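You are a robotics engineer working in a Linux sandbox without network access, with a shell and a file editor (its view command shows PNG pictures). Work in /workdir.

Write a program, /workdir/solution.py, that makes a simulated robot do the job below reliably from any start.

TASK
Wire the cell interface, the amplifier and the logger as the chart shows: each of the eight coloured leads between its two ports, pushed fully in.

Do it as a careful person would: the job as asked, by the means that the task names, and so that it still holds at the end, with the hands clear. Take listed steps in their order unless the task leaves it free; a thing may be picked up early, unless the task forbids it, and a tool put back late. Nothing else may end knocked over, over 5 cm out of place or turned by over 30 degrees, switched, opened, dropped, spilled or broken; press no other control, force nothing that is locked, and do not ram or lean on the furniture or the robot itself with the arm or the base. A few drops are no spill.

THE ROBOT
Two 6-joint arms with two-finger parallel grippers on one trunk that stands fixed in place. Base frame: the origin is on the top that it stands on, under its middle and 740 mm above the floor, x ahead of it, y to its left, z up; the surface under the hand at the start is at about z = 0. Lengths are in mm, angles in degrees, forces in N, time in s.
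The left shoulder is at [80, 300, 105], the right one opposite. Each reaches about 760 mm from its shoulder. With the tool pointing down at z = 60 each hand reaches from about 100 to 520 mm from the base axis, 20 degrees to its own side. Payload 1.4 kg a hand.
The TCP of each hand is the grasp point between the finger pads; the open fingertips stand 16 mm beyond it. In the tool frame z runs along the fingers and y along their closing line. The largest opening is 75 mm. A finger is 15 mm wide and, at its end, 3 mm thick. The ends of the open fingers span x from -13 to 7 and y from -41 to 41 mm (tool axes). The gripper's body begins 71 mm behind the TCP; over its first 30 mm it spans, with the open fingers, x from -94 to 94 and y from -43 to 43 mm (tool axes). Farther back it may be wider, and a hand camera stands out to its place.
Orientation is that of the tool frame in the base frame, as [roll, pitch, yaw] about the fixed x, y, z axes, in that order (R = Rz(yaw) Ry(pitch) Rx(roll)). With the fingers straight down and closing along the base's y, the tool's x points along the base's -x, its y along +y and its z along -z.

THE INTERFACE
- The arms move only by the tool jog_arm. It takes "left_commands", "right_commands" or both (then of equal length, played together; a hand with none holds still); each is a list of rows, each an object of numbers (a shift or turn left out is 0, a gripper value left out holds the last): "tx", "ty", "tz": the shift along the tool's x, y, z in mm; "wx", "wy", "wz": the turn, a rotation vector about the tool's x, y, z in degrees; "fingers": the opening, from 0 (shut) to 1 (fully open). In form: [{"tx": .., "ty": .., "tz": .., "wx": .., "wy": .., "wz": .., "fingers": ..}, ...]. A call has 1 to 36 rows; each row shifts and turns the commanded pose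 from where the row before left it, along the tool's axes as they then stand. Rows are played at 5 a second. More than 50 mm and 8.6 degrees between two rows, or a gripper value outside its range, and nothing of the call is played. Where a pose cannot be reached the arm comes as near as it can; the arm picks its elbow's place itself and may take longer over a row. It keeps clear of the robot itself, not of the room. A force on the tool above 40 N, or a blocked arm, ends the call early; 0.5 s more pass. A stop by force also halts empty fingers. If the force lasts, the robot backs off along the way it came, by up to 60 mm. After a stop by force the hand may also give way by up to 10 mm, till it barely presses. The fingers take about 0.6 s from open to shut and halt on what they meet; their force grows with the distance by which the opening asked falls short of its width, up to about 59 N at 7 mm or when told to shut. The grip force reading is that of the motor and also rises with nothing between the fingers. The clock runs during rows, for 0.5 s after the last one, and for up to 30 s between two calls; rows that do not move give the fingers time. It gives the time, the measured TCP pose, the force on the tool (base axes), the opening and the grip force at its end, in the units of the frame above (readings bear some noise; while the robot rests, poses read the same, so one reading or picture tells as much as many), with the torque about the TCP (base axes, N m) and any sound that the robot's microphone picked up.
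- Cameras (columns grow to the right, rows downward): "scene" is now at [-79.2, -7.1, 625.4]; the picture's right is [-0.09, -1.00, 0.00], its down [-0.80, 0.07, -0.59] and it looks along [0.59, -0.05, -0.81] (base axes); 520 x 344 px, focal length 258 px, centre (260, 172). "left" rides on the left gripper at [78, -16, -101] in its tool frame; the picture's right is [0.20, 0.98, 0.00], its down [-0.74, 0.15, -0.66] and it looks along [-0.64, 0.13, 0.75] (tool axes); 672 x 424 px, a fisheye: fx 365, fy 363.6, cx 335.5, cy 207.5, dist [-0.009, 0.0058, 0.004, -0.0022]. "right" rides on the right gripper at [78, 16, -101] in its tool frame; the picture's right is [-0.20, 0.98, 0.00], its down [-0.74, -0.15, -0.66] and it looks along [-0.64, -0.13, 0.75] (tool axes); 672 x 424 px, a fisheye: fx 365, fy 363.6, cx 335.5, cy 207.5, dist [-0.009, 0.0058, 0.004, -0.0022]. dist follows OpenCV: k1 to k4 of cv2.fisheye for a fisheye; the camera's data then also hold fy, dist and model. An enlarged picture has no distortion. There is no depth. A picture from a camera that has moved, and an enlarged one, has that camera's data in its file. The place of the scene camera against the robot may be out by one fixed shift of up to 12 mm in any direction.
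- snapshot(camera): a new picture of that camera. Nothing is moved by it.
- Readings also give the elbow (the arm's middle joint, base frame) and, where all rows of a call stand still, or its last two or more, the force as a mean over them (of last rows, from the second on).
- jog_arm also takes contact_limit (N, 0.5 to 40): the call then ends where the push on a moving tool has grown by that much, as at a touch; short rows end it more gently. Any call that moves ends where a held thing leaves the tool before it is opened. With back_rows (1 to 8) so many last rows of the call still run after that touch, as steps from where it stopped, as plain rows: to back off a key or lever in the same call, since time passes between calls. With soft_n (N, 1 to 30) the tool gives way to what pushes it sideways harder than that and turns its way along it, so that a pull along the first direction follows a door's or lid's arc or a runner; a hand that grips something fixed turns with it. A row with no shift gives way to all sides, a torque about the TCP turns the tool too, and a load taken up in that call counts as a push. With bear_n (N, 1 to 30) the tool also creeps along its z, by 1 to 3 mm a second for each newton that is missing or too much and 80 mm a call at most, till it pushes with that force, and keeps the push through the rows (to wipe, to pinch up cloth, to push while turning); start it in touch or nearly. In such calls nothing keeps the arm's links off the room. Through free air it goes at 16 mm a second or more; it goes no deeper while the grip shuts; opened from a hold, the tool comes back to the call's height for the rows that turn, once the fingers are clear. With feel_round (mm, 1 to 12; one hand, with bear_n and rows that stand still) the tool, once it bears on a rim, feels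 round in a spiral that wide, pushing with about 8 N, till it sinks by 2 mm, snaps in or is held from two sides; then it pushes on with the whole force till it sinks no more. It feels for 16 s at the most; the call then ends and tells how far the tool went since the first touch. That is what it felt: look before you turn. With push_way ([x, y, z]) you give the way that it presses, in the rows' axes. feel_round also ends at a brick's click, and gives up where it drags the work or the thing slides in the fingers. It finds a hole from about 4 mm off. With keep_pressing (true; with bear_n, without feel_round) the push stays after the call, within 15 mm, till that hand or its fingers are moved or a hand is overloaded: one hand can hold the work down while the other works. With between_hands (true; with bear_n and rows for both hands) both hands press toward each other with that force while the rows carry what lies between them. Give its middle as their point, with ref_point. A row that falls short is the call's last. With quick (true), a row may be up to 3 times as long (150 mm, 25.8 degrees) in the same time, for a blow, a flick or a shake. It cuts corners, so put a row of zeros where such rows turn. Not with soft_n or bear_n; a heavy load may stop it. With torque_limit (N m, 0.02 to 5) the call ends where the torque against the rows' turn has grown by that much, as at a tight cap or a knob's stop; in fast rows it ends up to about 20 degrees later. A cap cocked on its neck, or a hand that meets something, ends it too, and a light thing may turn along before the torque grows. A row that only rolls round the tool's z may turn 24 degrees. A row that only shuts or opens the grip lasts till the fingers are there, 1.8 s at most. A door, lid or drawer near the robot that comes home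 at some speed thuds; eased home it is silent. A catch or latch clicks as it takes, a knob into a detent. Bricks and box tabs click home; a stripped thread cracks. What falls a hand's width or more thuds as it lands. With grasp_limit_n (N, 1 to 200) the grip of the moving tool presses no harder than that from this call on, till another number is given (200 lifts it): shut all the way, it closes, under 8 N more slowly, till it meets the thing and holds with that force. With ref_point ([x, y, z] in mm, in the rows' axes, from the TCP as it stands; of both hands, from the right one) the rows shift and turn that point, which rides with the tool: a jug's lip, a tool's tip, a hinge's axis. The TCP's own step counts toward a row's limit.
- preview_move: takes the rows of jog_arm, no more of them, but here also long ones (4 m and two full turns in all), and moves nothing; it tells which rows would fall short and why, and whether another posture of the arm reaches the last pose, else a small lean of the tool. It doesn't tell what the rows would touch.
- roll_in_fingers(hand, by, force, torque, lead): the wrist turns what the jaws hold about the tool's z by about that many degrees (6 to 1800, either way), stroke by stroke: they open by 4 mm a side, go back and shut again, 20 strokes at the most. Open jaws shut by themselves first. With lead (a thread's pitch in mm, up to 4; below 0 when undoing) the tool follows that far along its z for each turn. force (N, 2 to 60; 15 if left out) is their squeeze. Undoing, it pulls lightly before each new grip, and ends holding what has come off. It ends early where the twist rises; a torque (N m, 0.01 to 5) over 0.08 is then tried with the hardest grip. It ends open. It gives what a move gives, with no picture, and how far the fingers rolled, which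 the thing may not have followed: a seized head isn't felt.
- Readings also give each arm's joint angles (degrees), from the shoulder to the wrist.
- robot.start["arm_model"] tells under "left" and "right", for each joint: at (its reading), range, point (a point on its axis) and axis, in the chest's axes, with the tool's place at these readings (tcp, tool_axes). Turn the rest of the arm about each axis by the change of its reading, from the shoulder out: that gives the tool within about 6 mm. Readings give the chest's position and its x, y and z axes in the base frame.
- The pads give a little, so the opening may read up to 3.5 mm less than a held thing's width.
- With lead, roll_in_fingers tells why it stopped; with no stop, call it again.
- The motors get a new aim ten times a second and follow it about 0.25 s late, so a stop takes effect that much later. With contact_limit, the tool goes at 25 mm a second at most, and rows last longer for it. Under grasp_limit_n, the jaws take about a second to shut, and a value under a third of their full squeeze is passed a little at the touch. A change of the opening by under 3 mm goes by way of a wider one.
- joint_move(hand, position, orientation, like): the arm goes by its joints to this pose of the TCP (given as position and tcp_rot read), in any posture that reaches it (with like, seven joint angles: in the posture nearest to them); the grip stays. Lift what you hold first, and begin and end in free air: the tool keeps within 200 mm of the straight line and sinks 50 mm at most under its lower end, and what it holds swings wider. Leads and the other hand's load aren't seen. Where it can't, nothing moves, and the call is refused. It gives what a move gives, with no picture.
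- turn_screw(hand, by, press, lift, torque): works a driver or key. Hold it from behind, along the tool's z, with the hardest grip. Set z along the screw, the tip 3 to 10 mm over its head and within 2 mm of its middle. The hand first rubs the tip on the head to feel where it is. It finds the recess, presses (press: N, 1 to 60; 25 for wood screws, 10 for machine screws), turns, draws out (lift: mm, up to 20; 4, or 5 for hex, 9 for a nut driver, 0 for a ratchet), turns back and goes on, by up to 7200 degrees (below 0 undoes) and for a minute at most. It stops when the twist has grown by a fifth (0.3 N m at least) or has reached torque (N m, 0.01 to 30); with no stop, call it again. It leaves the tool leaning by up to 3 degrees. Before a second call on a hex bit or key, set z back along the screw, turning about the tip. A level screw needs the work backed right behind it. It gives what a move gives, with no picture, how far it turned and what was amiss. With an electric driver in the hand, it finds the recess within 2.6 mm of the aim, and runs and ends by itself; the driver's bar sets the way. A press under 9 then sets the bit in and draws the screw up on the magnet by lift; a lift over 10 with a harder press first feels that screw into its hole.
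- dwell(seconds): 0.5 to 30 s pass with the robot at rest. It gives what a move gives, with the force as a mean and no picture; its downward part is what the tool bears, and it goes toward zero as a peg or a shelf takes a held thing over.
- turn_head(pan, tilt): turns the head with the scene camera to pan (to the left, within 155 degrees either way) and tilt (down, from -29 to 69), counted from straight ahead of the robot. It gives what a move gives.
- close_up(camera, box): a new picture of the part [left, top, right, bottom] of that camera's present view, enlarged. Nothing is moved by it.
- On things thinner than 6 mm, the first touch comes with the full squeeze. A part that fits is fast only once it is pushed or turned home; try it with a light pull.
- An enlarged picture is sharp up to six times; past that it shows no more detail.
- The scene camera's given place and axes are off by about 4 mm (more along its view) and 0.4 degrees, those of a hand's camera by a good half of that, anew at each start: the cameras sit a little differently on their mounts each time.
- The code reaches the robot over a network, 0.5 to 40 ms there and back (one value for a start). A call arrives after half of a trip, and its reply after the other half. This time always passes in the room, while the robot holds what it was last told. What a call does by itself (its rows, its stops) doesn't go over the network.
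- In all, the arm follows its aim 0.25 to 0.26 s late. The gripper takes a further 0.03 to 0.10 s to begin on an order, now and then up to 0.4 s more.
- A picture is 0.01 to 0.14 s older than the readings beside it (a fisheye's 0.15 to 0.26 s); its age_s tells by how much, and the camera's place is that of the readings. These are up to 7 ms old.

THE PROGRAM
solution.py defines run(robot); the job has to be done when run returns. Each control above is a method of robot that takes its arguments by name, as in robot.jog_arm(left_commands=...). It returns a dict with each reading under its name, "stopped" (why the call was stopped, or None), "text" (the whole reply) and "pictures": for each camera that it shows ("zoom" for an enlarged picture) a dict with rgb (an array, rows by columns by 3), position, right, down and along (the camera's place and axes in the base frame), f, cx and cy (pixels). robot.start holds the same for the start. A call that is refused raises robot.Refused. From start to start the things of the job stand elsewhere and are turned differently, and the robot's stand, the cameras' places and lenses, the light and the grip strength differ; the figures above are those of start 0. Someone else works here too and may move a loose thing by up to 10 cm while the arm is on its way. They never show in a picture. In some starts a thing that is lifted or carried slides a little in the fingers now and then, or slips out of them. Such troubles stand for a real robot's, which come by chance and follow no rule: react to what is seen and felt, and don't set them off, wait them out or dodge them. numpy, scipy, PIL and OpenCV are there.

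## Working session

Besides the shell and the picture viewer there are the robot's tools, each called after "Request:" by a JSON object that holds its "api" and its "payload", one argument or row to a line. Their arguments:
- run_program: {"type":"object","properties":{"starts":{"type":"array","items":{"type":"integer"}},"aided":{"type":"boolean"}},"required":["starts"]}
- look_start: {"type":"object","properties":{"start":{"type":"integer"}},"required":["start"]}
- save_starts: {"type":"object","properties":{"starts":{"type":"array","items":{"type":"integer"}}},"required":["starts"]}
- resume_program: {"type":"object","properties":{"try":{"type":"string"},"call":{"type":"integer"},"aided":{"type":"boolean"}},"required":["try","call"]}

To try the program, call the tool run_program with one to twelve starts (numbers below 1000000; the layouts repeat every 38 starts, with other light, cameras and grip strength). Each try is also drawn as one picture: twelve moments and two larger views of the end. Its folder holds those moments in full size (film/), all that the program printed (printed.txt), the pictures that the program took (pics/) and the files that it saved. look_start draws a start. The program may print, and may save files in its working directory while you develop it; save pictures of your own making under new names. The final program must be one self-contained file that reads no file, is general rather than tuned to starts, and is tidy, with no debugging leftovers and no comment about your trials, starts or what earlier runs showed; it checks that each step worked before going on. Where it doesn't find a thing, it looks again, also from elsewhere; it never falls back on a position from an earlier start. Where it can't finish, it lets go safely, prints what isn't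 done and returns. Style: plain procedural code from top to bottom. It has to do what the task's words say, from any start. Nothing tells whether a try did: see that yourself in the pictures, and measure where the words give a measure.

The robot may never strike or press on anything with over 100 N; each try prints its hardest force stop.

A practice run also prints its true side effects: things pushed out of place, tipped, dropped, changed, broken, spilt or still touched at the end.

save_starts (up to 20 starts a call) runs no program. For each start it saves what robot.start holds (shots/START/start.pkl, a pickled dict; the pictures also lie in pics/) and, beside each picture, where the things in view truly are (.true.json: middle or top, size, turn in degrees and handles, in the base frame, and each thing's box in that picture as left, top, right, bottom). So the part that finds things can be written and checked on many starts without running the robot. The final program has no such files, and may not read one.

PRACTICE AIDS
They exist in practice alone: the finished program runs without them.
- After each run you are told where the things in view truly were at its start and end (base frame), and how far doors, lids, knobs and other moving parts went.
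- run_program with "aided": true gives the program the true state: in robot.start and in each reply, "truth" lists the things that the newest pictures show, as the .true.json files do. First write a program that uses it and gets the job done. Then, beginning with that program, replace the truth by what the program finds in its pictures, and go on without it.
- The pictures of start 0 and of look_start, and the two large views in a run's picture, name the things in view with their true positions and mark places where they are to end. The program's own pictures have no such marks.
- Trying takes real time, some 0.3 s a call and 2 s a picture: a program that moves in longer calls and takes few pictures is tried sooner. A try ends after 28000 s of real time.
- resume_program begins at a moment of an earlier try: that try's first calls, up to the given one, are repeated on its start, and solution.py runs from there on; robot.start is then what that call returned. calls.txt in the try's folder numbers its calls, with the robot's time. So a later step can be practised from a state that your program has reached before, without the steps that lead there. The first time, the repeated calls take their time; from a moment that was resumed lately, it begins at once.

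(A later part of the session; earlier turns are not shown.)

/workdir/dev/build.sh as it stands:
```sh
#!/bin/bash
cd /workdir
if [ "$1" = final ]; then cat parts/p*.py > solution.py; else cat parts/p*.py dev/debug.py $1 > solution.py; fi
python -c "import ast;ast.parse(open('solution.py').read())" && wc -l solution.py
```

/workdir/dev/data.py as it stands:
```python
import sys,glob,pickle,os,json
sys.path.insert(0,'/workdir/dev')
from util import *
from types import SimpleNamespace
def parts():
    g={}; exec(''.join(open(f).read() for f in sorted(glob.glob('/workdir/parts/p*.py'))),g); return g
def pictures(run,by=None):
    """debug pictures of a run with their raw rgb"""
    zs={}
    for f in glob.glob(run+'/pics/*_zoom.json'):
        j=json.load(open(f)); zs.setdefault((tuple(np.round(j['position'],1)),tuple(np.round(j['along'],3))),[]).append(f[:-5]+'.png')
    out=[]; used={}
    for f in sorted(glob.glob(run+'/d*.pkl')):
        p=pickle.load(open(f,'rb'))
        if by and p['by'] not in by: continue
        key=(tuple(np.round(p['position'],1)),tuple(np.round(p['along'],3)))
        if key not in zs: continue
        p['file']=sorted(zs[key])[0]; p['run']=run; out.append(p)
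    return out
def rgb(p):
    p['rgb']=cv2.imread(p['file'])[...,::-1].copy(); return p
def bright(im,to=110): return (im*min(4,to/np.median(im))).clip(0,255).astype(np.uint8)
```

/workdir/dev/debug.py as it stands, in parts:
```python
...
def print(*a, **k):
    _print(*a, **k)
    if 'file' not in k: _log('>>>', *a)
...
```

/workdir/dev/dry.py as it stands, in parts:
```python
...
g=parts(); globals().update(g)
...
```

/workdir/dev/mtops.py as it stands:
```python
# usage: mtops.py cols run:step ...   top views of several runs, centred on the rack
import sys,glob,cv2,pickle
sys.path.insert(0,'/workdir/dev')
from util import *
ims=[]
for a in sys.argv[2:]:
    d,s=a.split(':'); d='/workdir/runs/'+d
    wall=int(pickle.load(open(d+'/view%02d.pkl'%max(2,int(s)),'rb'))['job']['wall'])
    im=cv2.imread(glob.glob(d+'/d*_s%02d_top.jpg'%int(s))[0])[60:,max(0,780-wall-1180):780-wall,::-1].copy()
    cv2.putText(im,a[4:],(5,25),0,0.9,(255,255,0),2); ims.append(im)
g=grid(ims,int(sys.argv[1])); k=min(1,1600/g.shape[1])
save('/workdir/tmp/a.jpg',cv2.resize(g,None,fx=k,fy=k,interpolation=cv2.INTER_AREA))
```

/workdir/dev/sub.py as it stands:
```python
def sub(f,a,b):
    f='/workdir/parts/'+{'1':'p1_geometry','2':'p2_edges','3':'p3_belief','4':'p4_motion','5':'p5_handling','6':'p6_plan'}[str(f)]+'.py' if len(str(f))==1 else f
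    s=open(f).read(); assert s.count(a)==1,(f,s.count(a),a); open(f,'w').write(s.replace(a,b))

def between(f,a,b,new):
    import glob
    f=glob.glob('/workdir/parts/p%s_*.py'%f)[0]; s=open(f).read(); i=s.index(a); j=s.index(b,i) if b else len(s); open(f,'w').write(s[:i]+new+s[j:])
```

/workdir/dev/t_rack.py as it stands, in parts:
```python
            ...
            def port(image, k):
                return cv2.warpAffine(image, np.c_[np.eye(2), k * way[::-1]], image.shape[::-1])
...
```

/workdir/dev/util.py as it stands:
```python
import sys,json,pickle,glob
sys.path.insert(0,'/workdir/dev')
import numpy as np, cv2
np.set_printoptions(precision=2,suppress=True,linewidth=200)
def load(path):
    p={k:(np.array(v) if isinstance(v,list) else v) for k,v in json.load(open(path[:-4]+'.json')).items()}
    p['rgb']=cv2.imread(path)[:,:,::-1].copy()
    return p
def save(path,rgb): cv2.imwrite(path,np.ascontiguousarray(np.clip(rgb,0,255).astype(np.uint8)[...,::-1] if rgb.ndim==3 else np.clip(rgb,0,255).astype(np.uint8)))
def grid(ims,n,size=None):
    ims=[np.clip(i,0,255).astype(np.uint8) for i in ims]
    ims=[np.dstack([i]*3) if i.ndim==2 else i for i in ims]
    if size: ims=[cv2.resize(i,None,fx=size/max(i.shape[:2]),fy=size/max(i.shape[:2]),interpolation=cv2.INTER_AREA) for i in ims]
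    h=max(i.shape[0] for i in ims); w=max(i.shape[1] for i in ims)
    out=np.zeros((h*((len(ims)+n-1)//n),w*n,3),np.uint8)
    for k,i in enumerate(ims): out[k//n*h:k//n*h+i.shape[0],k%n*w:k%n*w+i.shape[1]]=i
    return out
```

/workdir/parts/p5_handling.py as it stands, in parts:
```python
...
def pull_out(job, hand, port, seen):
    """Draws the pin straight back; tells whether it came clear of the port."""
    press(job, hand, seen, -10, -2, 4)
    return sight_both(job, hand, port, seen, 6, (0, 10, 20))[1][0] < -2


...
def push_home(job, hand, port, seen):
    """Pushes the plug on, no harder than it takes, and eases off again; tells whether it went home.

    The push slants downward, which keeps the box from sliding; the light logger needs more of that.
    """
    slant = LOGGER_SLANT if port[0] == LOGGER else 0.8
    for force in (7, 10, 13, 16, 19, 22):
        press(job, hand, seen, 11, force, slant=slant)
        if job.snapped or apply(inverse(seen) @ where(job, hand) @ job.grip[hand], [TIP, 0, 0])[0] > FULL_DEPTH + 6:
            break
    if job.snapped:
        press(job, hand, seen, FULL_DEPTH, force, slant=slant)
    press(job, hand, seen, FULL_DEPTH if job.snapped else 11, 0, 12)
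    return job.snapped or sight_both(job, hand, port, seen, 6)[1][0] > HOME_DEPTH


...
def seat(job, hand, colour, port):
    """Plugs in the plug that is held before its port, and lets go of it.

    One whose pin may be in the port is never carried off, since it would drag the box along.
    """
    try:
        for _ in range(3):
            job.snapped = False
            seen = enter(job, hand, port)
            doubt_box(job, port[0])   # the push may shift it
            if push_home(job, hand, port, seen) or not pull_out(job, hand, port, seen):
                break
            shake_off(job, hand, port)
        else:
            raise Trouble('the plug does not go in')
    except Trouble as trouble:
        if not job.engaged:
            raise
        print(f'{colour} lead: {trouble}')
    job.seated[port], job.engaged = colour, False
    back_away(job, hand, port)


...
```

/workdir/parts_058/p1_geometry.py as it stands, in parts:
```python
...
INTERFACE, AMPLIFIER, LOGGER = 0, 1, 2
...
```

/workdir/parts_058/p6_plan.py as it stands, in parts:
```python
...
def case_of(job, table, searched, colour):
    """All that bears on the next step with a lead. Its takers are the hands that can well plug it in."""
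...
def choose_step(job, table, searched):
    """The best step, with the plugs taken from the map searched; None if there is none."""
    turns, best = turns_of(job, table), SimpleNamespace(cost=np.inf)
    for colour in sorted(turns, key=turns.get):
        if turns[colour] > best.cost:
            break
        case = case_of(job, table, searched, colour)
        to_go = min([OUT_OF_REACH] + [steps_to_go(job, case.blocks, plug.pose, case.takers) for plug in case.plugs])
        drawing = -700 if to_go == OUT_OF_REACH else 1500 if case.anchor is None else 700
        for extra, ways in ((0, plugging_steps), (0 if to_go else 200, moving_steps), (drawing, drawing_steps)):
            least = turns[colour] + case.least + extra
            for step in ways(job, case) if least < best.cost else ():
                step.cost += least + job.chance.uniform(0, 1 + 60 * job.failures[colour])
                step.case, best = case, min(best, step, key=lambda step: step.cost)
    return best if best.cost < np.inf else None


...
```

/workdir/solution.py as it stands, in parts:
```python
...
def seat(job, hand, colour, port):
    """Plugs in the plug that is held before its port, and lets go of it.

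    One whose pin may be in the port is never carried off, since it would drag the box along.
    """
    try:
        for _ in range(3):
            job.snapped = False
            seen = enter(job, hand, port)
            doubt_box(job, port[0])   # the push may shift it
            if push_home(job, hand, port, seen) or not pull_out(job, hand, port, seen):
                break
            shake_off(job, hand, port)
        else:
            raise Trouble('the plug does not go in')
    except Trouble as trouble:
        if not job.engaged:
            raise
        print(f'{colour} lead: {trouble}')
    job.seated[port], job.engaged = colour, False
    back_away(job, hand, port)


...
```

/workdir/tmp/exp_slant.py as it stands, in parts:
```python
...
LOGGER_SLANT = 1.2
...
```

Request:
{"api": "run_program", "payload": {
  "starts": [2006,2044,2082,2120,2158,2196,2234,2272,2310,2348],
  "aided": true
}}

```text
start 2006: the program ran to its end; ended at 175 s after 127 calls; force stops 0; side effects: none; picture: runs/059_start2006/film.png
truly, at the start (base frame, mm): yellow lead middle [99.0, 87.0, 3.0]; yellow plug middle [147.0, 263.0, 7.0], turned -91.0 degrees; yellow plug middle [50.0, -89.0, 7.0], turned -127.0 degrees; purple lead middle [194.0, 190.0, 3.0]; purple plug middle [202.0, 8.0, 7.0], turned -109.0 degrees; white lead middle [248.0, 199.0, 3.0]; white plug middle [237.0, 382.0, 7.0], turned -66.0 degrees; white plug middle [257.0, 17.0, 7.0], turned -102.0 degrees; red lead middle [297.0, 201.0, 3.0]; red plug middle [281.0, 382.0, 7.0], turned -68.0 degrees; red plug middle [311.0, 19.0, 7.0], turned -105.0 degrees; green lead middle [153.0, -370.0, 3.0]; green plug middle [144.0, -188.0, 7.0], turned -67.0 degrees; green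 plug middle [160.0, -552.0, 7.0], turned -103.0 degrees; black lead middle [201.0, -295.0, 3.0]; black plug middle [184.0, -113.0, 7.0], turned -64.0 degrees
truly, at the end (base frame, mm): yellow lead middle [99.0, 87.0, 3.0]; yellow plug middle [147.0, 263.0, 7.0], turned -91.0 degrees; yellow plug middle [50.0, -89.0, 7.0], turned -127.0 degrees; purple lead middle [194.0, 190.0, 3.0]; purple plug middle [185.0, 373.0, 7.0], turned -73.0 degrees; purple plug middle [202.0, 8.0, 7.0], turned -109.0 degrees; white lead middle [248.0, 199.0, 3.0]; white plug middle [237.0, 382.0, 7.0], turned -66.0 degrees; white plug middle [257.0, 17.0, 7.0], turned -102.0 degrees; red lead middle [297.0, 201.0, 3.0]; red plug middle [281.0, 382.0, 7.0], turned -68.0 degrees; red plug middle [311.0, 19.0, 7.0], turned -105.0 degrees; green lead middle [189.0, -256.0, 13.0]; green plug middle [186.0, -97.0, 7.0], turned -49.0 degrees; green plug middle [312.0, -331.0, 42.0], turned -150.0 degrees; black lead middle [213.0, -272.0, 14.0]
green lead: the panel is not seen well
not done, or not seen to be fully in: red, orange, yellow, green, blue, purple, white, black

start 2044: the program ran to its end; ended at 167 s after 124 calls; force stops 0; side effects: none; picture: runs/059_start2044/film.png
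truly, at the start (base frame, mm): yellow lead middle [99.0, 87.0, 3.0]; yellow plug middle [147.0, 263.0, 7.0], turned -91.0 degrees; yellow plug middle [50.0, -89.0, 7.0], turned -127.0 degrees; purple lead middle [194.0, 190.0, 3.0]; purple plug middle [202.0, 8.0, 7.0], turned -109.0 degrees; white lead middle [248.0, 199.0, 3.0]; white plug middle [237.0, 382.0, 7.0], turned -66.0 degrees; white plug middle [257.0, 17.0, 7.0], turned -102.0 degrees; red lead middle [297.0, 201.0, 3.0]; red plug middle [281.0, 382.0, 7.0], turned -68.0 degrees; red plug middle [311.0, 19.0, 7.0], turned -105.0 degrees; green lead middle [153.0, -370.0, 3.0]; green plug middle [144.0, -188.0, 7.0], turned -67.0 degrees; green plug middle [160.0, -552.0, 7.0], turned -103.0 degrees; black lead middle [201.0, -295.0, 3.0]; black plug middle [184.0, -113.0, 7.0], turned -64.0 degrees
truly, at the end (base frame, mm): yellow lead middle [99.0, 87.0, 3.0]; yellow plug middle [147.0, 263.0, 7.0], turned -91.0 degrees; yellow plug middle [50.0, -89.0, 7.0], turned -127.0 degrees; purple lead middle [194.0, 190.0, 3.0]; purple plug middle [185.0, 373.0, 7.0], turned -73.0 degrees; purple plug middle [202.0, 8.0, 7.0], turned -109.0 degrees; white lead middle [248.0, 199.0, 3.0]; white plug middle [237.0, 382.0, 7.0], turned -66.0 degrees; white plug middle [257.0, 17.0, 7.0], turned -102.0 degrees; red lead middle [297.0, 201.0, 3.0]; red plug middle [281.0, 382.0, 7.0], turned -68.0 degrees; red plug middle [311.0, 19.0, 7.0], turned -105.0 degrees; green lead middle [235.0, -240.0, 13.0]; green plug middle [285.0, -92.0, 7.0], turned -36.0 degrees; green plug middle [335.0, -330.0, 42.0], turned -106.0 degrees; black lead middle [212.0, -270.0, 13.0]
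not done, or not seen to be fully in: red, orange, yellow, green, blue, purple, white, black

start 2082: the program ran to its end; ended at 220 s after 139 calls; force stops 0; side effects: none; picture: runs/059_start2082/film.png
truly, at the start (base frame, mm): yellow lead middle [99.0, 87.0, 3.0]; yellow plug middle [147.0, 263.0, 7.0], turned -91.0 degrees; yellow plug middle [50.0, -89.0, 7.0], turned -127.0 degrees; purple lead middle [194.0, 190.0, 3.0]; purple plug middle [202.0, 8.0, 7.0], turned -109.0 degrees; white lead middle [248.0, 199.0, 3.0]; white plug middle [237.0, 382.0, 7.0], turned -66.0 degrees; white plug middle [257.0, 17.0, 7.0], turned -102.0 degrees; red lead middle [297.0, 201.0, 3.0]; red plug middle [281.0, 382.0, 7.0], turned -68.0 degrees; red plug middle [311.0, 19.0, 7.0], turned -105.0 degrees; green lead middle [153.0, -370.0, 3.0]; green plug middle [144.0, -188.0, 7.0], turned -67.0 degrees; green plug middle [160.0, -552.0, 7.0], turned -103.0 degrees; black lead middle [201.0, -295.0, 3.0]; black plug middle [184.0, -113.0, 7.0], turned -64.0 degrees
truly, at the end (base frame, mm): yellow lead middle [99.0, 87.0, 3.0]; yellow plug middle [147.0, 263.0, 7.0], turned -91.0 degrees; yellow plug middle [50.0, -89.0, 7.0], turned -127.0 degrees; purple lead middle [194.0, 190.0, 3.0]; purple plug middle [185.0, 373.0, 7.0], turned -73.0 degrees; purple plug middle [202.0, 8.0, 7.0], turned -145.0 degrees; white lead middle [248.0, 199.0, 3.0]; white plug middle [237.0, 382.0, 7.0], turned -66.0 degrees; white plug middle [257.0, 17.0, 7.0], turned -102.0 degrees; red lead middle [297.0, 201.0, 3.0]; red plug middle [281.0, 382.0, 7.0], turned -68.0 degrees; red plug middle [311.0, 19.0, 7.0], turned -105.0 degrees; green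 lead middle [190.0, -226.0, 6.0]; green plug middle [190.0, -402.0, 7.0], turned 118.0 degrees; green plug middle [197.0, -47.0, 7.0], turned 90.0 degrees; black lead middle [205.0, -270.0, 12.0]
black lead: the panel is not seen well
stopped: enough
not done, or not seen to be fully in: red, orange, yellow, green, blue, purple, white, black

start 2120: the program ran to its end; ended at 178 s after 130 calls; force stops 0; side effects: none; picture: runs/059_start2120/film.png
truly, at the start (base frame, mm): yellow lead middle [99.0, 87.0, 3.0]; yellow plug middle [147.0, 263.0, 7.0], turned -91.0 degrees; yellow plug middle [50.0, -89.0, 7.0], turned -127.0 degrees; purple lead middle [194.0, 190.0, 3.0]; purple plug middle [202.0, 8.0, 7.0], turned -109.0 degrees; white lead middle [248.0, 199.0, 3.0]; white plug middle [237.0, 382.0, 7.0], turned -66.0 degrees; white plug middle [257.0, 17.0, 7.0], turned -102.0 degrees; red lead middle [297.0, 201.0, 3.0]; red plug middle [281.0, 382.0, 7.0], turned -68.0 degrees; red plug middle [311.0, 19.0, 7.0], turned -105.0 degrees; green lead middle [153.0, -370.0, 3.0]; green plug middle [144.0, -188.0, 7.0], turned -67.0 degrees; green plug middle [160.0, -552.0, 7.0], turned -103.0 degrees; black lead middle [201.0, -295.0, 3.0]; black plug middle [184.0, -113.0, 7.0], turned -64.0 degrees
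truly, at the end (base frame, mm): yellow lead middle [99.0, 87.0, 3.0]; yellow plug middle [147.0, 263.0, 7.0], turned -91.0 degrees; yellow plug middle [50.0, -89.0, 7.0], turned -127.0 degrees; purple lead middle [194.0, 190.0, 3.0]; purple plug middle [185.0, 373.0, 7.0], turned -73.0 degrees; purple plug middle [202.0, 8.0, 7.0], turned -109.0 degrees; white lead middle [248.0, 199.0, 3.0]; white plug middle [237.0, 382.0, 7.0], turned -66.0 degrees; white plug middle [257.0, 17.0, 7.0], turned -102.0 degrees; red lead middle [297.0, 201.0, 3.0]; red plug middle [281.0, 382.0, 7.0], turned -68.0 degrees; red plug middle [311.0, 19.0, 7.0], turned -105.0 degrees; green lead middle [239.0, -234.0, 13.0]; green plug middle [284.0, -80.0, 7.0], turned -35.0 degrees; green plug middle [335.0, -330.0, 42.0], turned -100.0 degrees; black lead middle [211.0, -273.0, 13.0]
not done, or not seen to be fully in: red, orange, yellow, green, blue, purple, white, black

start 2158: the program ran to its end; ended at 179 s after 130 calls; force stops 0; side effects: none; picture: runs/059_start2158/film.png
truly, at the start (base frame, mm): yellow lead middle [99.0, 87.0, 3.0]; yellow plug middle [147.0, 263.0, 7.0], turned -91.0 degrees; yellow plug middle [50.0, -89.0, 7.0], turned -127.0 degrees; purple lead middle [194.0, 190.0, 3.0]; purple plug middle [185.0, 373.0, 7.0], turned -73.0 degrees; purple plug middle [202.0, 8.0, 7.0], turned -109.0 degrees; white lead middle [248.0, 199.0, 3.0]; white plug middle [237.0, 382.0, 7.0], turned -66.0 degrees; white plug middle [257.0, 17.0, 7.0], turned -102.0 degrees; red lead middle [297.0, 201.0, 3.0]; red plug middle [281.0, 382.0, 7.0], turned -68.0 degrees; red plug middle [311.0, 19.0, 7.0], turned -105.0 degrees; green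 lead middle [153.0, -370.0, 3.0]; green plug middle [144.0, -188.0, 7.0], turned -67.0 degrees; green plug middle [160.0, -552.0, 7.0], turned -103.0 degrees; black lead middle [201.0, -295.0, 3.0]
truly, at the end (base frame, mm): yellow lead middle [99.0, 87.0, 3.0]; yellow plug middle [147.0, 263.0, 7.0], turned -91.0 degrees; yellow plug middle [50.0, -89.0, 7.0], turned -127.0 degrees; purple lead middle [194.0, 190.0, 3.0]; purple plug middle [185.0, 373.0, 7.0], turned -73.0 degrees; purple plug middle [202.0, 8.0, 7.0], turned -109.0 degrees; white lead middle [248.0, 199.0, 3.0]; white plug middle [237.0, 382.0, 7.0], turned -66.0 degrees; white plug middle [257.0, 17.0, 7.0], turned -102.0 degrees; red lead middle [297.0, 201.0, 3.0]; red plug middle [281.0, 382.0, 7.0], turned -68.0 degrees; red plug middle [311.0, 19.0, 7.0], turned -105.0 degrees; green lead middle [211.0, -236.0, 13.0]; green plug middle [254.0, -82.0, 7.0], turned -74.0 degrees; green plug middle [311.0, -330.0, 41.0], turned 180.0 degrees; black lead middle [209.0, -274.0, 13.0]
green lead: the panel is not seen well
not done, or not seen to be fully in: red, orange, yellow, green, blue, purple, white, black

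start 2196: the program ran to its end; ended at 166 s after 122 calls; force stops 0; side effects: none; picture: runs/059_start2196/film.png
truly, at the start (base frame, mm): yellow lead middle [99.0, 87.0, 3.0]; yellow plug middle [147.0, 263.0, 7.0], turned -91.0 degrees; yellow plug middle [50.0, -89.0, 7.0], turned -127.0 degrees; purple lead middle [194.0, 190.0, 3.0]; purple plug middle [202.0, 8.0, 7.0], turned -109.0 degrees; white lead middle [248.0, 199.0, 3.0]; white plug middle [237.0, 382.0, 7.0], turned -66.0 degrees; white plug middle [257.0, 17.0, 7.0], turned -102.0 degrees; red lead middle [297.0, 201.0, 3.0]; red plug middle [281.0, 382.0, 7.0], turned -68.0 degrees; red plug middle [311.0, 19.0, 7.0], turned -105.0 degrees; green lead middle [153.0, -370.0, 3.0]; green plug middle [144.0, -188.0, 7.0], turned -67.0 degrees; green plug middle [160.0, -552.0, 7.0], turned -103.0 degrees; black lead middle [201.0, -295.0, 3.0]; black plug middle [184.0, -113.0, 7.0], turned -64.0 degrees
truly, at the end (base frame, mm): yellow lead middle [99.0, 87.0, 3.0]; yellow plug middle [147.0, 263.0, 7.0], turned -91.0 degrees; yellow plug middle [50.0, -89.0, 7.0], turned -127.0 degrees; purple lead middle [194.0, 190.0, 3.0]; purple plug middle [185.0, 373.0, 7.0], turned -73.0 degrees; purple plug middle [202.0, 8.0, 7.0], turned -109.0 degrees; white lead middle [248.0, 199.0, 3.0]; white plug middle [237.0, 382.0, 7.0], turned -66.0 degrees; white plug middle [257.0, 17.0, 7.0], turned -102.0 degrees; red lead middle [297.0, 201.0, 3.0]; red plug middle [281.0, 382.0, 7.0], turned -68.0 degrees; red plug middle [311.0, 19.0, 7.0], turned -105.0 degrees; green lead middle [204.0, -247.0, 13.0]; green plug middle [173.0, -83.0, 7.0], turned -3.0 degrees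; green plug middle [335.0, -330.0, 42.0], turned -179.0 degrees; black lead middle [218.0, -270.0, 13.0]
not done, or not seen to be fully in: red, orange, yellow, green, blue, purple, white, black

start 2234: the program ran to its end; ended at 170 s after 124 calls; force stops 0; side effects: none; picture: runs/059_start2234/film.png
truly, at the start (base frame, mm): yellow lead middle [99.0, 87.0, 3.0]; yellow plug middle [147.0, 263.0, 7.0], turned -91.0 degrees; yellow plug middle [50.0, -89.0, 7.0], turned -127.0 degrees; purple lead middle [194.0, 190.0, 3.0]; purple plug middle [202.0, 8.0, 7.0], turned -109.0 degrees; white lead middle [248.0, 199.0, 3.0]; white plug middle [237.0, 382.0, 7.0], turned -66.0 degrees; white plug middle [257.0, 17.0, 7.0], turned -102.0 degrees; red lead middle [297.0, 201.0, 3.0]; red plug middle [281.0, 382.0, 7.0], turned -68.0 degrees; red plug middle [311.0, 19.0, 7.0], turned -105.0 degrees; green lead middle [153.0, -370.0, 3.0]; green plug middle [144.0, -188.0, 7.0], turned -67.0 degrees; green plug middle [160.0, -552.0, 7.0], turned -103.0 degrees; black lead middle [201.0, -295.0, 3.0]; black plug middle [184.0, -113.0, 7.0], turned -64.0 degrees
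truly, at the end (base frame, mm): yellow lead middle [99.0, 87.0, 3.0]; yellow plug middle [147.0, 263.0, 7.0], turned -91.0 degrees; yellow plug middle [50.0, -89.0, 7.0], turned -127.0 degrees; purple lead middle [194.0, 190.0, 3.0]; purple plug middle [185.0, 373.0, 7.0], turned -73.0 degrees; purple plug middle [202.0, 8.0, 7.0], turned -109.0 degrees; white lead middle [248.0, 199.0, 3.0]; white plug middle [237.0, 382.0, 7.0], turned -66.0 degrees; white plug middle [257.0, 17.0, 7.0], turned -102.0 degrees; red lead middle [297.0, 201.0, 3.0]; red plug middle [281.0, 382.0, 7.0], turned -68.0 degrees; red plug middle [311.0, 19.0, 7.0], turned -105.0 degrees; green lead middle [238.0, -235.0, 13.0]; green plug middle [285.0, -83.0, 7.0], turned -33.0 degrees; green plug middle [335.0, -330.0, 42.0], turned -98.0 degrees; black lead middle [212.0, -270.0, 13.0]
not done, or not seen to be fully in: red, orange, yellow, green, blue, purple, white, black

start 2272: the program ran to its end; ended at 175 s after 129 calls; force stops 0; side effects: none; picture: runs/059_start2272/film.png
truly, at the start (base frame, mm): yellow lead middle [99.0, 87.0, 3.0]; yellow plug middle [147.0, 263.0, 7.0], turned -91.0 degrees; yellow plug middle [50.0, -89.0, 7.0], turned -127.0 degrees; purple lead middle [194.0, 190.0, 3.0]; purple plug middle [202.0, 8.0, 7.0], turned -109.0 degrees; white lead middle [248.0, 199.0, 3.0]; white plug middle [237.0, 382.0, 7.0], turned -66.0 degrees; white plug middle [257.0, 17.0, 7.0], turned -102.0 degrees; red lead middle [297.0, 201.0, 3.0]; red plug middle [281.0, 382.0, 7.0], turned -68.0 degrees; red plug middle [311.0, 19.0, 7.0], turned -105.0 degrees; green lead middle [153.0, -370.0, 3.0]; green plug middle [144.0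, -188.0, 7.0], turned -67.0 degrees; green plug middle [160.0, -552.0, 7.0], turned -103.0 degrees; black lead middle [201.0, -295.0, 3.0]; black plug middle [184.0, -113.0, 7.0], turned -64.0 degrees
truly, at the end (base frame, mm): yellow lead middle [99.0, 87.0, 3.0]; yellow plug middle [147.0, 263.0, 7.0], turned -91.0 degrees; yellow plug middle [50.0, -89.0, 7.0], turned -127.0 degrees; purple lead middle [194.0, 190.0, 3.0]; purple plug middle [185.0, 373.0, 7.0], turned -73.0 degrees; purple plug middle [202.0, 8.0, 7.0], turned -109.0 degrees; white lead middle [248.0, 199.0, 3.0]; white plug middle [237.0, 382.0, 7.0], turned -66.0 degrees; white plug middle [257.0, 17.0, 7.0], turned -102.0 degrees; red lead middle [297.0, 201.0, 3.0]; red plug middle [281.0, 382.0, 7.0], turned -68.0 degrees; red plug middle [311.0, 19.0, 7.0], turned -105.0 degrees; green lead middle [203.0, -249.0, 13.0]; green plug middle [178.0, -87.0, 7.0], turned -11.0 degrees; green plug middle [335.0, -329.0, 42.0], turned 174.0 degrees; black lead middle [225.0, -267.0, 14.0]
not done, or not seen to be fully in: red, orange, yellow, green, blue, purple, white, black

start 2310: the program ran to its end; ended at 174 s after 126 calls; force stops 0; side effects: none; picture: runs/059_start2310/film.png
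truly, at the start (base frame, mm): yellow lead middle [99.0, 87.0, 3.0]; yellow plug middle [147.0, 263.0, 7.0], turned -91.0 degrees; yellow plug middle [50.0, -89.0, 7.0], turned -127.0 degrees; purple lead middle [194.0, 190.0, 3.0]; purple plug middle [202.0, 8.0, 7.0], turned -109.0 degrees; white lead middle [248.0, 199.0, 3.0]; white plug middle [237.0, 382.0, 7.0], turned -66.0 degrees; white plug middle [257.0, 17.0, 7.0], turned -102.0 degrees; red lead middle [297.0, 201.0, 3.0]; red plug middle [281.0, 382.0, 7.0], turned -68.0 degrees; red plug middle [311.0, 19.0, 7.0], turned -105.0 degrees; green lead middle [153.0, -370.0, 3.0]; green plug middle [144.0, -188.0, 7.0], turned -67.0 degrees; green plug middle [160.0, -552.0, 7.0], turned -103.0 degrees; black lead middle [201.0, -295.0, 3.0]; black plug middle [184.0, -113.0, 7.0], turned -64.0 degrees
truly, at the end (base frame, mm): yellow lead middle [99.0, 87.0, 3.0]; yellow plug middle [147.0, 263.0, 7.0], turned -91.0 degrees; yellow plug middle [50.0, -89.0, 7.0], turned -127.0 degrees; purple lead middle [194.0, 190.0, 3.0]; purple plug middle [185.0, 373.0, 7.0], turned -73.0 degrees; purple plug middle [202.0, 8.0, 7.0], turned -109.0 degrees; white lead middle [248.0, 199.0, 3.0]; white plug middle [237.0, 382.0, 7.0], turned -66.0 degrees; white plug middle [257.0, 17.0, 7.0], turned -102.0 degrees; red lead middle [297.0, 201.0, 3.0]; red plug middle [281.0, 382.0, 7.0], turned -68.0 degrees; red plug middle [311.0, 19.0, 7.0], turned -105.0 degrees; green lead middle [201.0, -250.0, 13.0]; green plug middle [172.0, -89.0, 7.0], turned -6.0 degrees; green plug middle [334.0, -329.0, 42.0], turned -157.0 degrees; black lead middle [217.0, -269.0, 13.0]
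not done, or not seen to be fully in: red, orange, yellow, green, blue, purple, white, black

start 2348: the program ran to its end; ended at 175 s after 127 calls; force stops 0; side effects: none; picture: runs/059_start2348/film.png
truly, at the start (base frame, mm): yellow lead middle [99.0, 87.0, 3.0]; yellow plug middle [147.0, 263.0, 7.0], turned -91.0 degrees; yellow plug middle [50.0, -89.0, 7.0], turned -127.0 degrees; purple lead middle [194.0, 190.0, 3.0]; purple plug middle [202.0, 8.0, 7.0], turned -109.0 degrees; white lead middle [248.0, 199.0, 3.0]; white plug middle [237.0, 382.0, 7.0], turned -66.0 degrees; white plug middle [257.0, 17.0, 7.0], turned -102.0 degrees; red lead middle [297.0, 201.0, 3.0]; red plug middle [281.0, 382.0, 7.0], turned -68.0 degrees; red plug middle [311.0, 19.0, 7.0], turned -105.0 degrees; green lead middle [153.0, -370.0, 3.0]; green plug middle [144.0, -188.0, 7.0], turned -67.0 degrees; green plug middle [160.0, -552.0, 7.0], turned -103.0 degrees; black lead middle [201.0, -295.0, 3.0]; black plug middle [184.0, -113.0, 7.0], turned -64.0 degrees
truly, at the end (base frame, mm): yellow lead middle [99.0, 87.0, 3.0]; yellow plug middle [147.0, 263.0, 7.0], turned -91.0 degrees; yellow plug middle [50.0, -89.0, 7.0], turned -127.0 degrees; purple lead middle [194.0, 190.0, 3.0]; purple plug middle [185.0, 373.0, 7.0], turned -73.0 degrees; purple plug middle [202.0, 8.0, 7.0], turned -109.0 degrees; white lead middle [248.0, 199.0, 3.0]; white plug middle [237.0, 382.0, 7.0], turned -66.0 degrees; white plug middle [257.0, 17.0, 7.0], turned -102.0 degrees; red lead middle [297.0, 201.0, 3.0]; red plug middle [281.0, 382.0, 7.0], turned -68.0 degrees; red plug middle [311.0, 19.0, 7.0], turned -105.0 degrees; green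 lead middle [228.0, -237.0, 15.0]; green plug middle [271.0, -86.0, 7.0], turned -53.0 degrees; green plug middle [335.0, -330.0, 42.0], turned -54.0 degrees; black lead middle [215.0, -277.0, 13.0]
not done, or not seen to be fully in: red, orange, yellow, green, blue, purple, white, black
```

```bash
cd /workdir; python - <<'E'
import re,glob,numpy as np
for f in sorted(glob.glob('runs/059*/log.txt')):
    seq=[]
    for l in open(f):
        m=re.search(r'PRESS 11 (\d+) (SNAP)? read \[([^\]]*)\].*F \[([^\]]*)\]',l)
        if m and int(m[1])>0:
            r,F=np.array(m[3].split(),float),np.array(m[4].split(),float); seq.append('%s:%.1f/%.0f,%.0f%s'%(m[1],r[0],F[0],F[2],'S' if m[2] else ''))
        if 'SLANT' in l: print(f[14:18],' '.join(seq),'|',l.split('SLANT')[1].strip()); seq=[]
E
```

```text
2006 7:9.5/-13,10 10:9.0/-12,13 13:8.6/-11,13 16:10.0/-10,13 19:11.7/-9,13S | 1.5 (2, 1) True slid [-1.  -0.5 -0.5 -0.  -0.3 -0. ] tip [13.8  0.1 -0.1]
2006 7:8.8/-9,7 10:9.2/-9,12 13:8.6/-10,12 16:8.8/-13,16 19:8.5/-11,19 22:8.3/-13,20 | 1.5 (2, 0) False slid [-0.7  0.5  0.8 -0.1 -0.  -0.1] tip [ 9.8  0.2 -0.7]
2044 7:9.2/-12,12 10:11.6/-10,11S | 1.5 (2, 1) True slid [-0.5 -0.1 -0.7 -0.  -0.1 -0. ] tip [13.4  0.1  0.1]
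2044 7:8.7/-13,10 10:8.3/-11,11 13:9.2/-10,12 16:11.3/-11,12S | 1.5 (2, 0) True slid [-0.5 -0.9 -0.1  0.1  0.  -0.1] tip [13.2 -0.2  0.2]
2082 7:9.0/-10,7 10:9.5/-10,12 13:8.9/-10,12 16:9.0/-13,14 19:8.7/-13,16 22:8.5/-13,18 | 1.5 (2, 1) False slid [-0.8 -0.9 -0.2  0.  -0.  -0. ] tip [ 9.4 -0.2  0.1]
2120 7:8.7/-9,9 10:9.1/-12,12 13:9.2/-10,13 16:8.5/-12,14 19:10.1/-10,14 22:10.9/-11,15S | 1.5 (2, 1) True slid [-0.7 -0.2  0.2 -0.1 -0.1 -0.2] tip [13.6  0.1  0.2]
2120 7:9.0/-11,9 10:9.0/-10,10 13:8.6/-8,14 16:8.6/-13,15 19:11.7/-10,15S | 1.5 (2, 0) True slid [-0.4  0.4 -0.7 -0.1 -0.1  0.1] tip [13.7 -0.1  0.2]
2158 7:9.0/-10,8 10:9.3/-10,10 13:8.7/-11,12 16:8.6/-11,14 19:11.4/-10,15S | 1.5 (2, 1) True slid [-1.  -0.5 -0.4 -0.1 -0.2 -0.1] tip [13.8  0.1 -0.1]
2158 7:8.6/-11,10 10:9.2/-10,13 13:8.6/-11,13 16:8.3/-12,14 19:8.1/-16,18 22:7.9/-12,19 | 1.5 (2, 0) False slid [-0.4  0.2 -0.   0.   0.   0. ] tip [9.3 0.1 0.1]
2196 7:9.6/-11,9 10:9.9/-11,13 13:9.9/-11,13 16:13.3/-8,10S | 1.2 (2, 1) True slid [-0.2 -0.5 -0.3 -0.  -0.   0.1] tip [13.7 -0.   0.1]
2196 7:10.6/-10,9 10:11.5/-9,10 13:12.1/-11,8S | 1.2 (2, 0) True slid [-1.  -0.2  0.6 -0.   0.  -0. ] tip [13.6 -0.2  0.3]
2234 7:9.4/-12,11 10:9.0/-13,12 13:10.4/-9,12 16:11.8/-9,13S | 1.5 (2, 1) True slid [-1.  -0.8 -0.9  0.  -0.1 -0.1] tip [13.6  0.   0.1]
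2234 7:8.7/-13,9 10:8.2/-9,12 13:8.0/-14,14 16:10.3/-9,13S | 1.5 (2, 0) True slid [-0.8 -0.1 -1.  -0.1 -0.   0.1] tip [13.5 -0.3  0.1]
2272 7:9.4/-10,5 10:9.7/-12,9 13:10.1/-11,10 16:13.4/-10,9S | 1.2 (2, 1) True slid [-0.5 -0.5 -0.9  0.  -0.1 -0. ] tip [13.7  0.3  1.4]
2272 7:9.7/-11,7 10:9.9/-10,10 13:10.1/-10,12 16:9.8/-12,12 19:11.8/-10,11 22:12.6/-11,11S | 1.2 (2, 0) True slid [-1.1 -1.   0.5  0.1  0.1  0.1] tip [14.8  0.1 -0.9]
2310 7:9.8/-12,6 10:9.7/-10,8 13:12.0/-9,10 16:12.3/-9,11 19:14.4/-11,9S | 1.2 (2, 1) True slid [-1.   0.5 -0.1  0.  -0.2 -0.2] tip [14.1  0.   0.1]
2310 7:8.9/-10,3 10:8.9/-8,8 13:9.4/-8,11 16:11.9/-10,9 19:12.8/-9,10S | 1.2 (2, 0) True slid [-0.4  0.7 -0.9 -0.1  0.   0. ] tip [13.5 -0.1  0.2]
2348 7:9.2/-10,5 10:10.1/-12,12 13:10.9/-9,10 16:13.9/-11,9S | 1.2 (2, 1) True slid [-0.6 -0.1 -0.2 -0.  -0.  -0.1] tip [13.7  0.2  0.3]
2348 7:9.0/-11,5 10:9.0/-8,9 13:9.4/-11,11 16:13.5/-10,11S | 1.2 (2, 0) True slid [-0.7 -0.7 -0.3  0.  -0.1 -0.1] tip [13.3  0.1  0.4]
```

```bash
cd /workdir && python - <<'E'
import sys; sys.path.insert(0,'dev')
from sub import *
sub(5,'''    slant = LOGGER_SLANT if port[0] == LOGGER else 0.8
    for force in (7, 10, 13, 16, 19, 22):
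''','''    slant, most = (1.1, 28) if port[0] == LOGGER else (0.8, 22)
    for force in range(7, most + 1, 3):
''')
sub(5,'''    One whose pin may be in the port is never carried off, since it would drag the box along.
''','''    One whose pin may be in the port is never carried off, since it would drag the box along. The logger is so
    light that even a straight pull would do that.
''')
sub(5,"if push_home(job, hand, port, seen) or not pull_out(job, hand, port, seen):","if push_home(job, hand, port, seen) or port[0] == LOGGER or not pull_out(job, hand, port, seen):")
sub(6,'''        case = case_of(job, table, searched, colour)
''','''        case = case_of(job, table, searched, colour)
        if not case.takers:
            continue
''')
E
grep -n "step\|-> s\|>>>\|BOX\|STOP\|HEARD\|lying" runs/058_start1043/log.txt | cut -c1-190 | grep -B2 -A2 "bla" | head -70
```

```text
154:[380 t532]    -> s11 orange [255. 252.] 66 left grasp 0 42 cost 0 port (0, 1)  cpu 1.2
155:[382 t542]   lying off [-3.9  1.4  2.1  0.9  4.5 -4.3] score 0.55
170:[417 t577] == step 12 seated 8 plugs bla(170,-376,-105|2.11) bla(276,-32,81|1.83) gre(230,-365,-78|2.18) gre(190,-19,78|2.11)
171:[417 t577]    -> s12 green [ 230. -365.] -78 right grasp 0 42 cost 3017 port (0, 3) land 181 -109 -85 cpu 4.4
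172:[419 t590]   lying off [ 0.2 -1.2 -1.2 -0.9 -0.2 -0.3] score 0.65
--
227:[541 t755]    -> s15 purple [260. 324.] 72 left grasp 0 42 cost 0 port (1, 4)  cpu 1.1
228:[543 t765]   lying off [-1.9  2.   1.3  1.  -0.2  0.2] score 0.68
242:[578 t805] == step 16 seated 12 plugs bla(140,-278,-69|1.86) bla(171,-84,-171|1.60)
243:[578 t805]    -> s16 black [171. -84.] -171 left grasp 0 22 cost 3265 MOVE to [137.6 -94.8] -105 land 230 250 75 cpu 4.3
244:[580 t819]   lying off [32.4  7.9 -5.2 -1.8 -4.3 -7.9] score 0.25
245:[580 t819] >>> black lead: the plug is not where it was
246:[592 t832] == step 17 seated 12 plugs bla(140,-279,-69|1.88) bla(100,-116,102|1.58) yel(102,-94,-99|2.18) yel(174,258,78|2.15)
247:[592 t832]    -> s17 yellow [174. 258.] 78 right grasp 0 42 cost 3347 port (1, 3) land 175 148 89 cpu 4.4
248:[594 t846]   lying off [-1.1  0.3  1.9  0.6 -0.2 -0.3] score 0.68
--
263:[630 t894]    -> s18 yellow [151. 126.] 96 right grasp 0 42 cost 0 port (0, 2)  cpu 2.7
264:[632 t907]   lying off [ 0.5  0.3  3.1  0.4 -0.6  1.5] score 0.77
280:[670 t945] == step 19 seated 14 plugs bla(134,-270,-69|1.88) bla(246,-49,24|1.51)
281:[670 t945]    -> s19 black [116. -82.] -156 left grasp 0 42 cost 4904 DRAW to [ 180.1 -110.9] -156  cpu 8.0
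283:[694 t985] == step 20 seated 14 plugs bla(213,-103,12|1.42) bla(382,-40,84|1.38)
284:[694 t985]    -> s20 black [ 213. -103.] 12 right grasp 0 42 cost 1385 port (1, 7) land 231 -466 -77 cpu 2.0
285:[696 t996]   lying off [-6.4 -5.   7.6 -1.4 -2.4 -6.1] score 0.26
286:[696 t996] >>> black lead: the plug is not where it was
287:[708 t1008] == step 21 seated 14 plugs bla(191,-108,24|1.32) bla(314,-8,78|1.31)
288:[708 t1008]    -> s21 black [ 191. -108.] 24 right grasp 0 42 cost 1624 port (1, 7) land 193 -455 -85 cpu 3.1
289:[710 t1020]   lying off [ -0.1  -7.1   4.3  13.7 -12.8  -7.1] score 0.22
290:[710 t1020] >>> black lead: the plug is not where it was
291:[722 t1031] == step 22 seated 14 plugs bla(382,-40,84|1.40) bla(225,-106,3|1.34)
292:[722 t1031]    -> s22 black [ 225. -106.] 3 right grasp -24 42 cost 2258 port (2, 1) land 174 -70 85 cpu 3.9
293:[724 t1045]   lying off [ 10.3   6.2   8.  -33.4  18.1  12.5] score 0.22
294:[724 t1045] >>> black lead: the plug is not where it was
295:[736 t1059] == step 23 seated 14 plugs bla(383,-40,84|1.39) bla(312,-7,84|1.31)
296:[736 t1059]    -> s23 black [ 155. -217.] -111 left grasp 0 42 cost 3369 DRAW to [195.1 -93.7] -111  cpu 6.7
298:[760 t1097] == step 24 seated 14 plugs bla(138,-190,-102|2.11) bla(244,-18,-12|1.50)
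299:[760 t1097]    -> s24 black [ 138. -190.] -102 left grasp 0 42 cost 2217 MOVE to [270. 250.] 75 land 178 -95 -105 cpu 3.2
300:[762 t1110]   lying off [ 3.1  2.6  3.4 -0.8 -0.4 -0.2] score 0.66
304:[787 t1151] == step 25 seated 14 plugs bla(271,252,72|2.10) bla(175,-81,-90|1.97)
305:[787 t1151]    -> s25 black [271. 252.] 72 right grasp 0 42 cost 1812 port (1, 7) land 212 -461 -81 cpu 3.5
306:[789 t1165]   lying off [1.5 0.2 0.1 0.5 0.1 0.3] score 0.67
323:[829 t1216] == step 26 seated 15 plugs bla(224,-282,-150|1.44)
324:[829 t1216]    -> s26 black [ 224. -282.] -150 right grasp 194 4 cost 379 MOVE to [ 237.9 -384.2] -84  cpu 1.3
325:[831 t1226]   lying off [-0.5 -6.4 -1.4  0.4 -1.6 -5.2] score 0.24
326:[831 t1226] >>> black lead: the plug is not where it was
327:[843 t1236] == step 27 seated 15 plugs bla(208,-284,27|1.36)
328:[843 t1236]    -> s27 black [ 208. -284.] 27 right grasp 28 4 cost 837 MOVE to [ 301.1 -436.5] -63  cpu 1.0
329:[845 t1246]   lying off [  7.4  -0.3   3.4  14.6 -12.1  -7.5] score 0.29
330:[845 t1246] >>> black lead: the plug is not where it was
331:[857 t1256] == step 28 seated 15 plugs bla(382,-40,84|1.42)
332:[857 t1256]    -> s28 black [ 188. -290.] -169 right grasp 130 4 cost 87 DRAW to [ 180.9 -220.8] -169  cpu 3.1
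333:[864 t1272] STOP stopped in row 4 (right hand): the force on the tool changed by as much as was asked; the commanded pose now l
335:[881 t1289] == step 29 seated 15 plugs bla(228,-245,9|1.56)
336:[881 t1289]    -> s29 black [ 164. -223.] 144 right grasp 180 4 cost 1372 DRAW to [ 185.8 -156.5] 144  cpu 5.0
337:[888 t1310] STOP stopped in row 4 (right hand): the force on the tool changed by as much as was asked; the commanded pose now l
339:[905 t1326] == step 30 seated 15 plugs bla(60,-182,-165|1.58)
340:[905 t1326]    -> s30 black [ 100. -164.] -138 left grasp 0 42 cost 36 DRAW to [187.5 -67.1] -138  cpu 5.1
342:[929 t1365] == step 31 seated 15 plugs bla(91,-38,144|2.00)
343:[929 t1365]    -> s31 black [ 91. -38.] 144 right grasp 0 42 cost 482 port (2, 1)  cpu 2.6
344:[931 t1376]   lying off [ 1.5 -2.1  3.5 -0.6 -0.9  3.9] score 0.66
391:[1001 t1469] >>> all eight leads are fully in
```

```bash
cd /workdir && python dev/mtops.py 2 058_start1043:12 058_start1043:16 058_start1043:20 058_start1043:26 058_start1043:29 058_start1043:30
```

```text
(no output)
```

View /workdir/tmp/a.jpg

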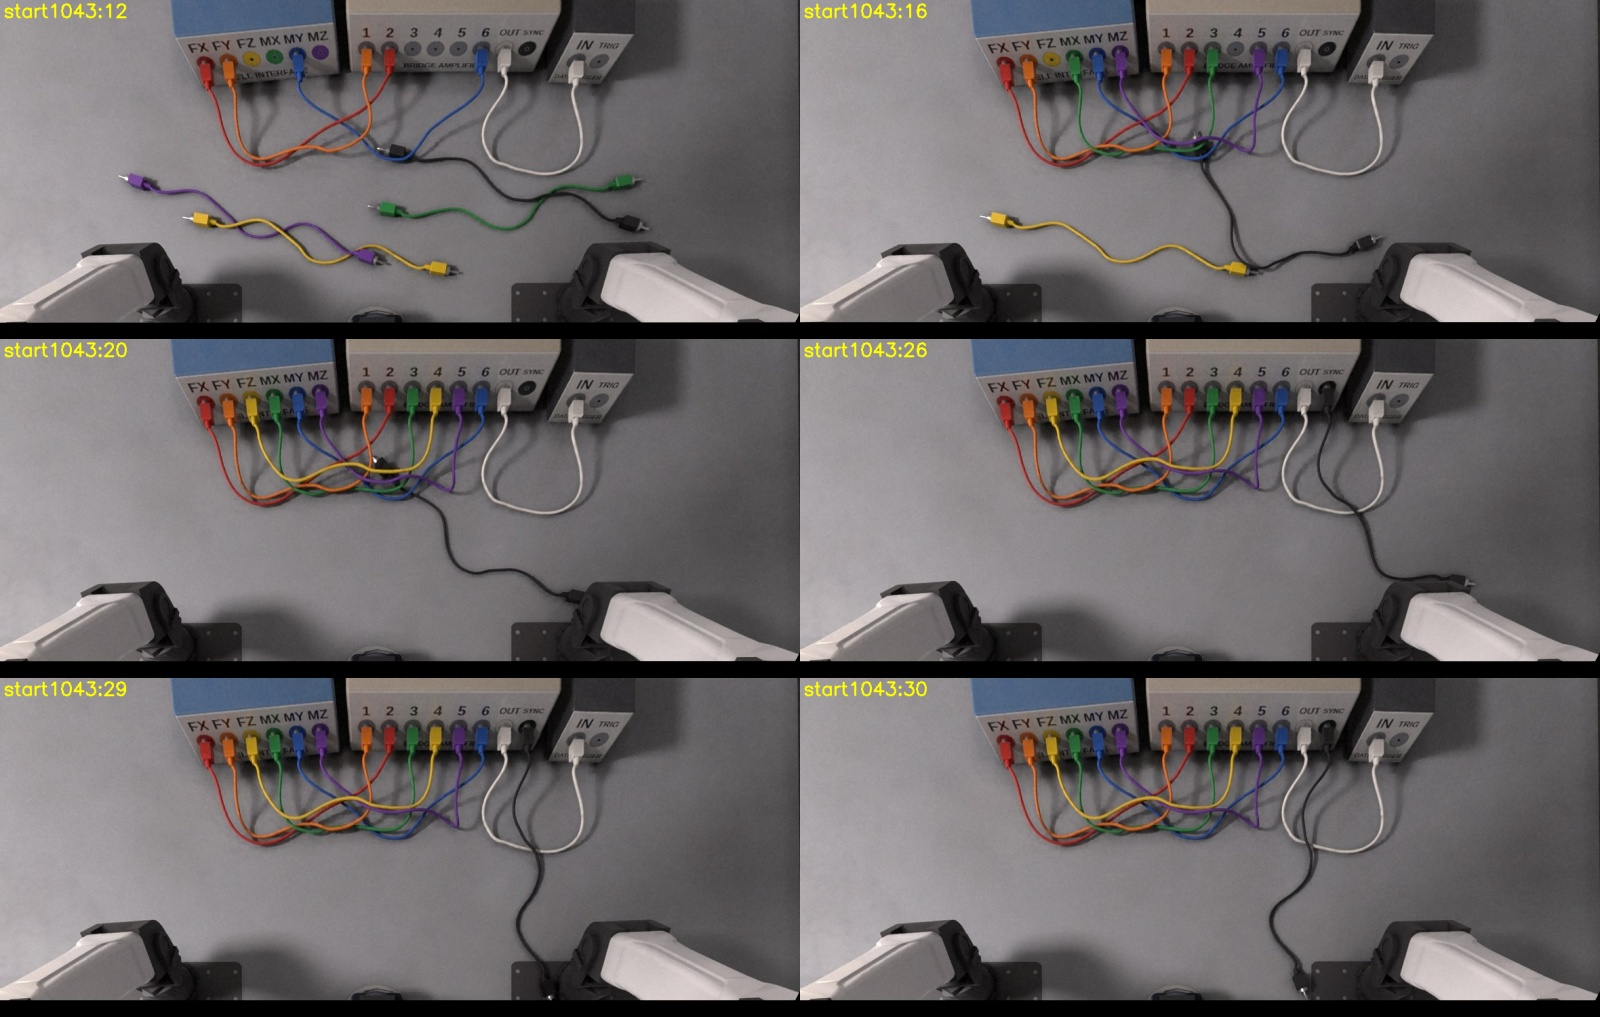

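```bash
cd /workdir && python - <<'E'
import sys; sys.path.insert(0,'dev')
from sub import *
sub(6,'''    except Trouble as trouble:
        print(f'{colour} lead: {trouble}')
        job.failures[colour] += 1
''','''    except (Trouble, job.robot.Refused) as trouble:
        print(f'{colour} lead: {trouble}')
        job.failures[colour] += 1
''')
E
dev/build.sh final; awk 'length>120' solution.py; python -m pyflakes solution.py 2>&1 | head; python - <<'E'
import ast,re,builtins
s=open('/workdir/solution.py').read(); t=ast.parse(s)
top=[]
for n in t.body:
    if isinstance(n,(ast.FunctionDef,ast.ClassDef)): top.append(n.name)
    elif isinstance(n,ast.Assign): top+=[x.id for tt in n.targets for x in ast.walk(tt) if isinstance(x,ast.Name)]
    elif isinstance(n,(ast.Import,ast.ImportFrom)): top+=[(a.asname or a.name) for a in n.names]
loads={x.id for x in ast.walk(t) if isinstance(x,ast.Name) and isinstance(x.ctx,ast.Load)}
print('unused top',[n for n in top if n not in loads])
for f in t.body:
    if isinstance(f,ast.FunctionDef):
        st={x.id for x in ast.walk(f) if isinstance(x,ast.Name) and isinstance(x.ctx,ast.Store)}|{a.arg for g in ast.walk(f) if isinstance(g,(ast.FunctionDef,ast.Lambda)) for a in g.args.args+([g.args.kwarg] if g.args.kwarg else [])+([g.args.vararg] if g.args.vararg else [])}|{g.name for g in ast.walk(f) if isinstance(g,(ast.FunctionDef,ast.ExceptHandler)) and g is not f and g.name}
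        ld={x.id for x in ast.walk(f) if isinstance(x,ast.Name) and isinstance(x.ctx,ast.Load)}
        u=[n for n in st-ld if n!='_']; d=[n for n in ld-st if n not in top and not hasattr(builtins,n)]
        if u or d: print(f.name,'unused',u,'undefined',d)
E
grep -n -i "truth\|trial\|open(\|pickle\|debug\|start [0-9]\|layout\|earlier" solution.py; python dev/dry.py 058_start1056:12 058_start1056:24 058_start1040:5 2>&1 | cut -c1-160; rm -rf parts_060; cp -r parts parts_060; cp solution.py tmp/solution_060.py
```

```text
1844 solution.py
python3.13: No module named pyflakes
unused top ['run']
058_start1056:12 white [ 284. -457.] -54 right (0, 42) cost 1 (2, 0) pick_plug False [ 297. -330.] False cpu 1.7 1.5
   rows 1 cpu 0.1 z 71
   rows 23 cpu 0.1 z 93 201 246 225 117
058_start1056:24 no step
058_start1040:5 black [192. -36.] 93 right (0, 42) cost 0 (1, 7) pick_plug False [ 355. -217.] False cpu 1.6 1.3
   rows 1 cpu 0.1 z 71
   rows 27 cpu 0.2 z 90 173 232 265 190 86
```

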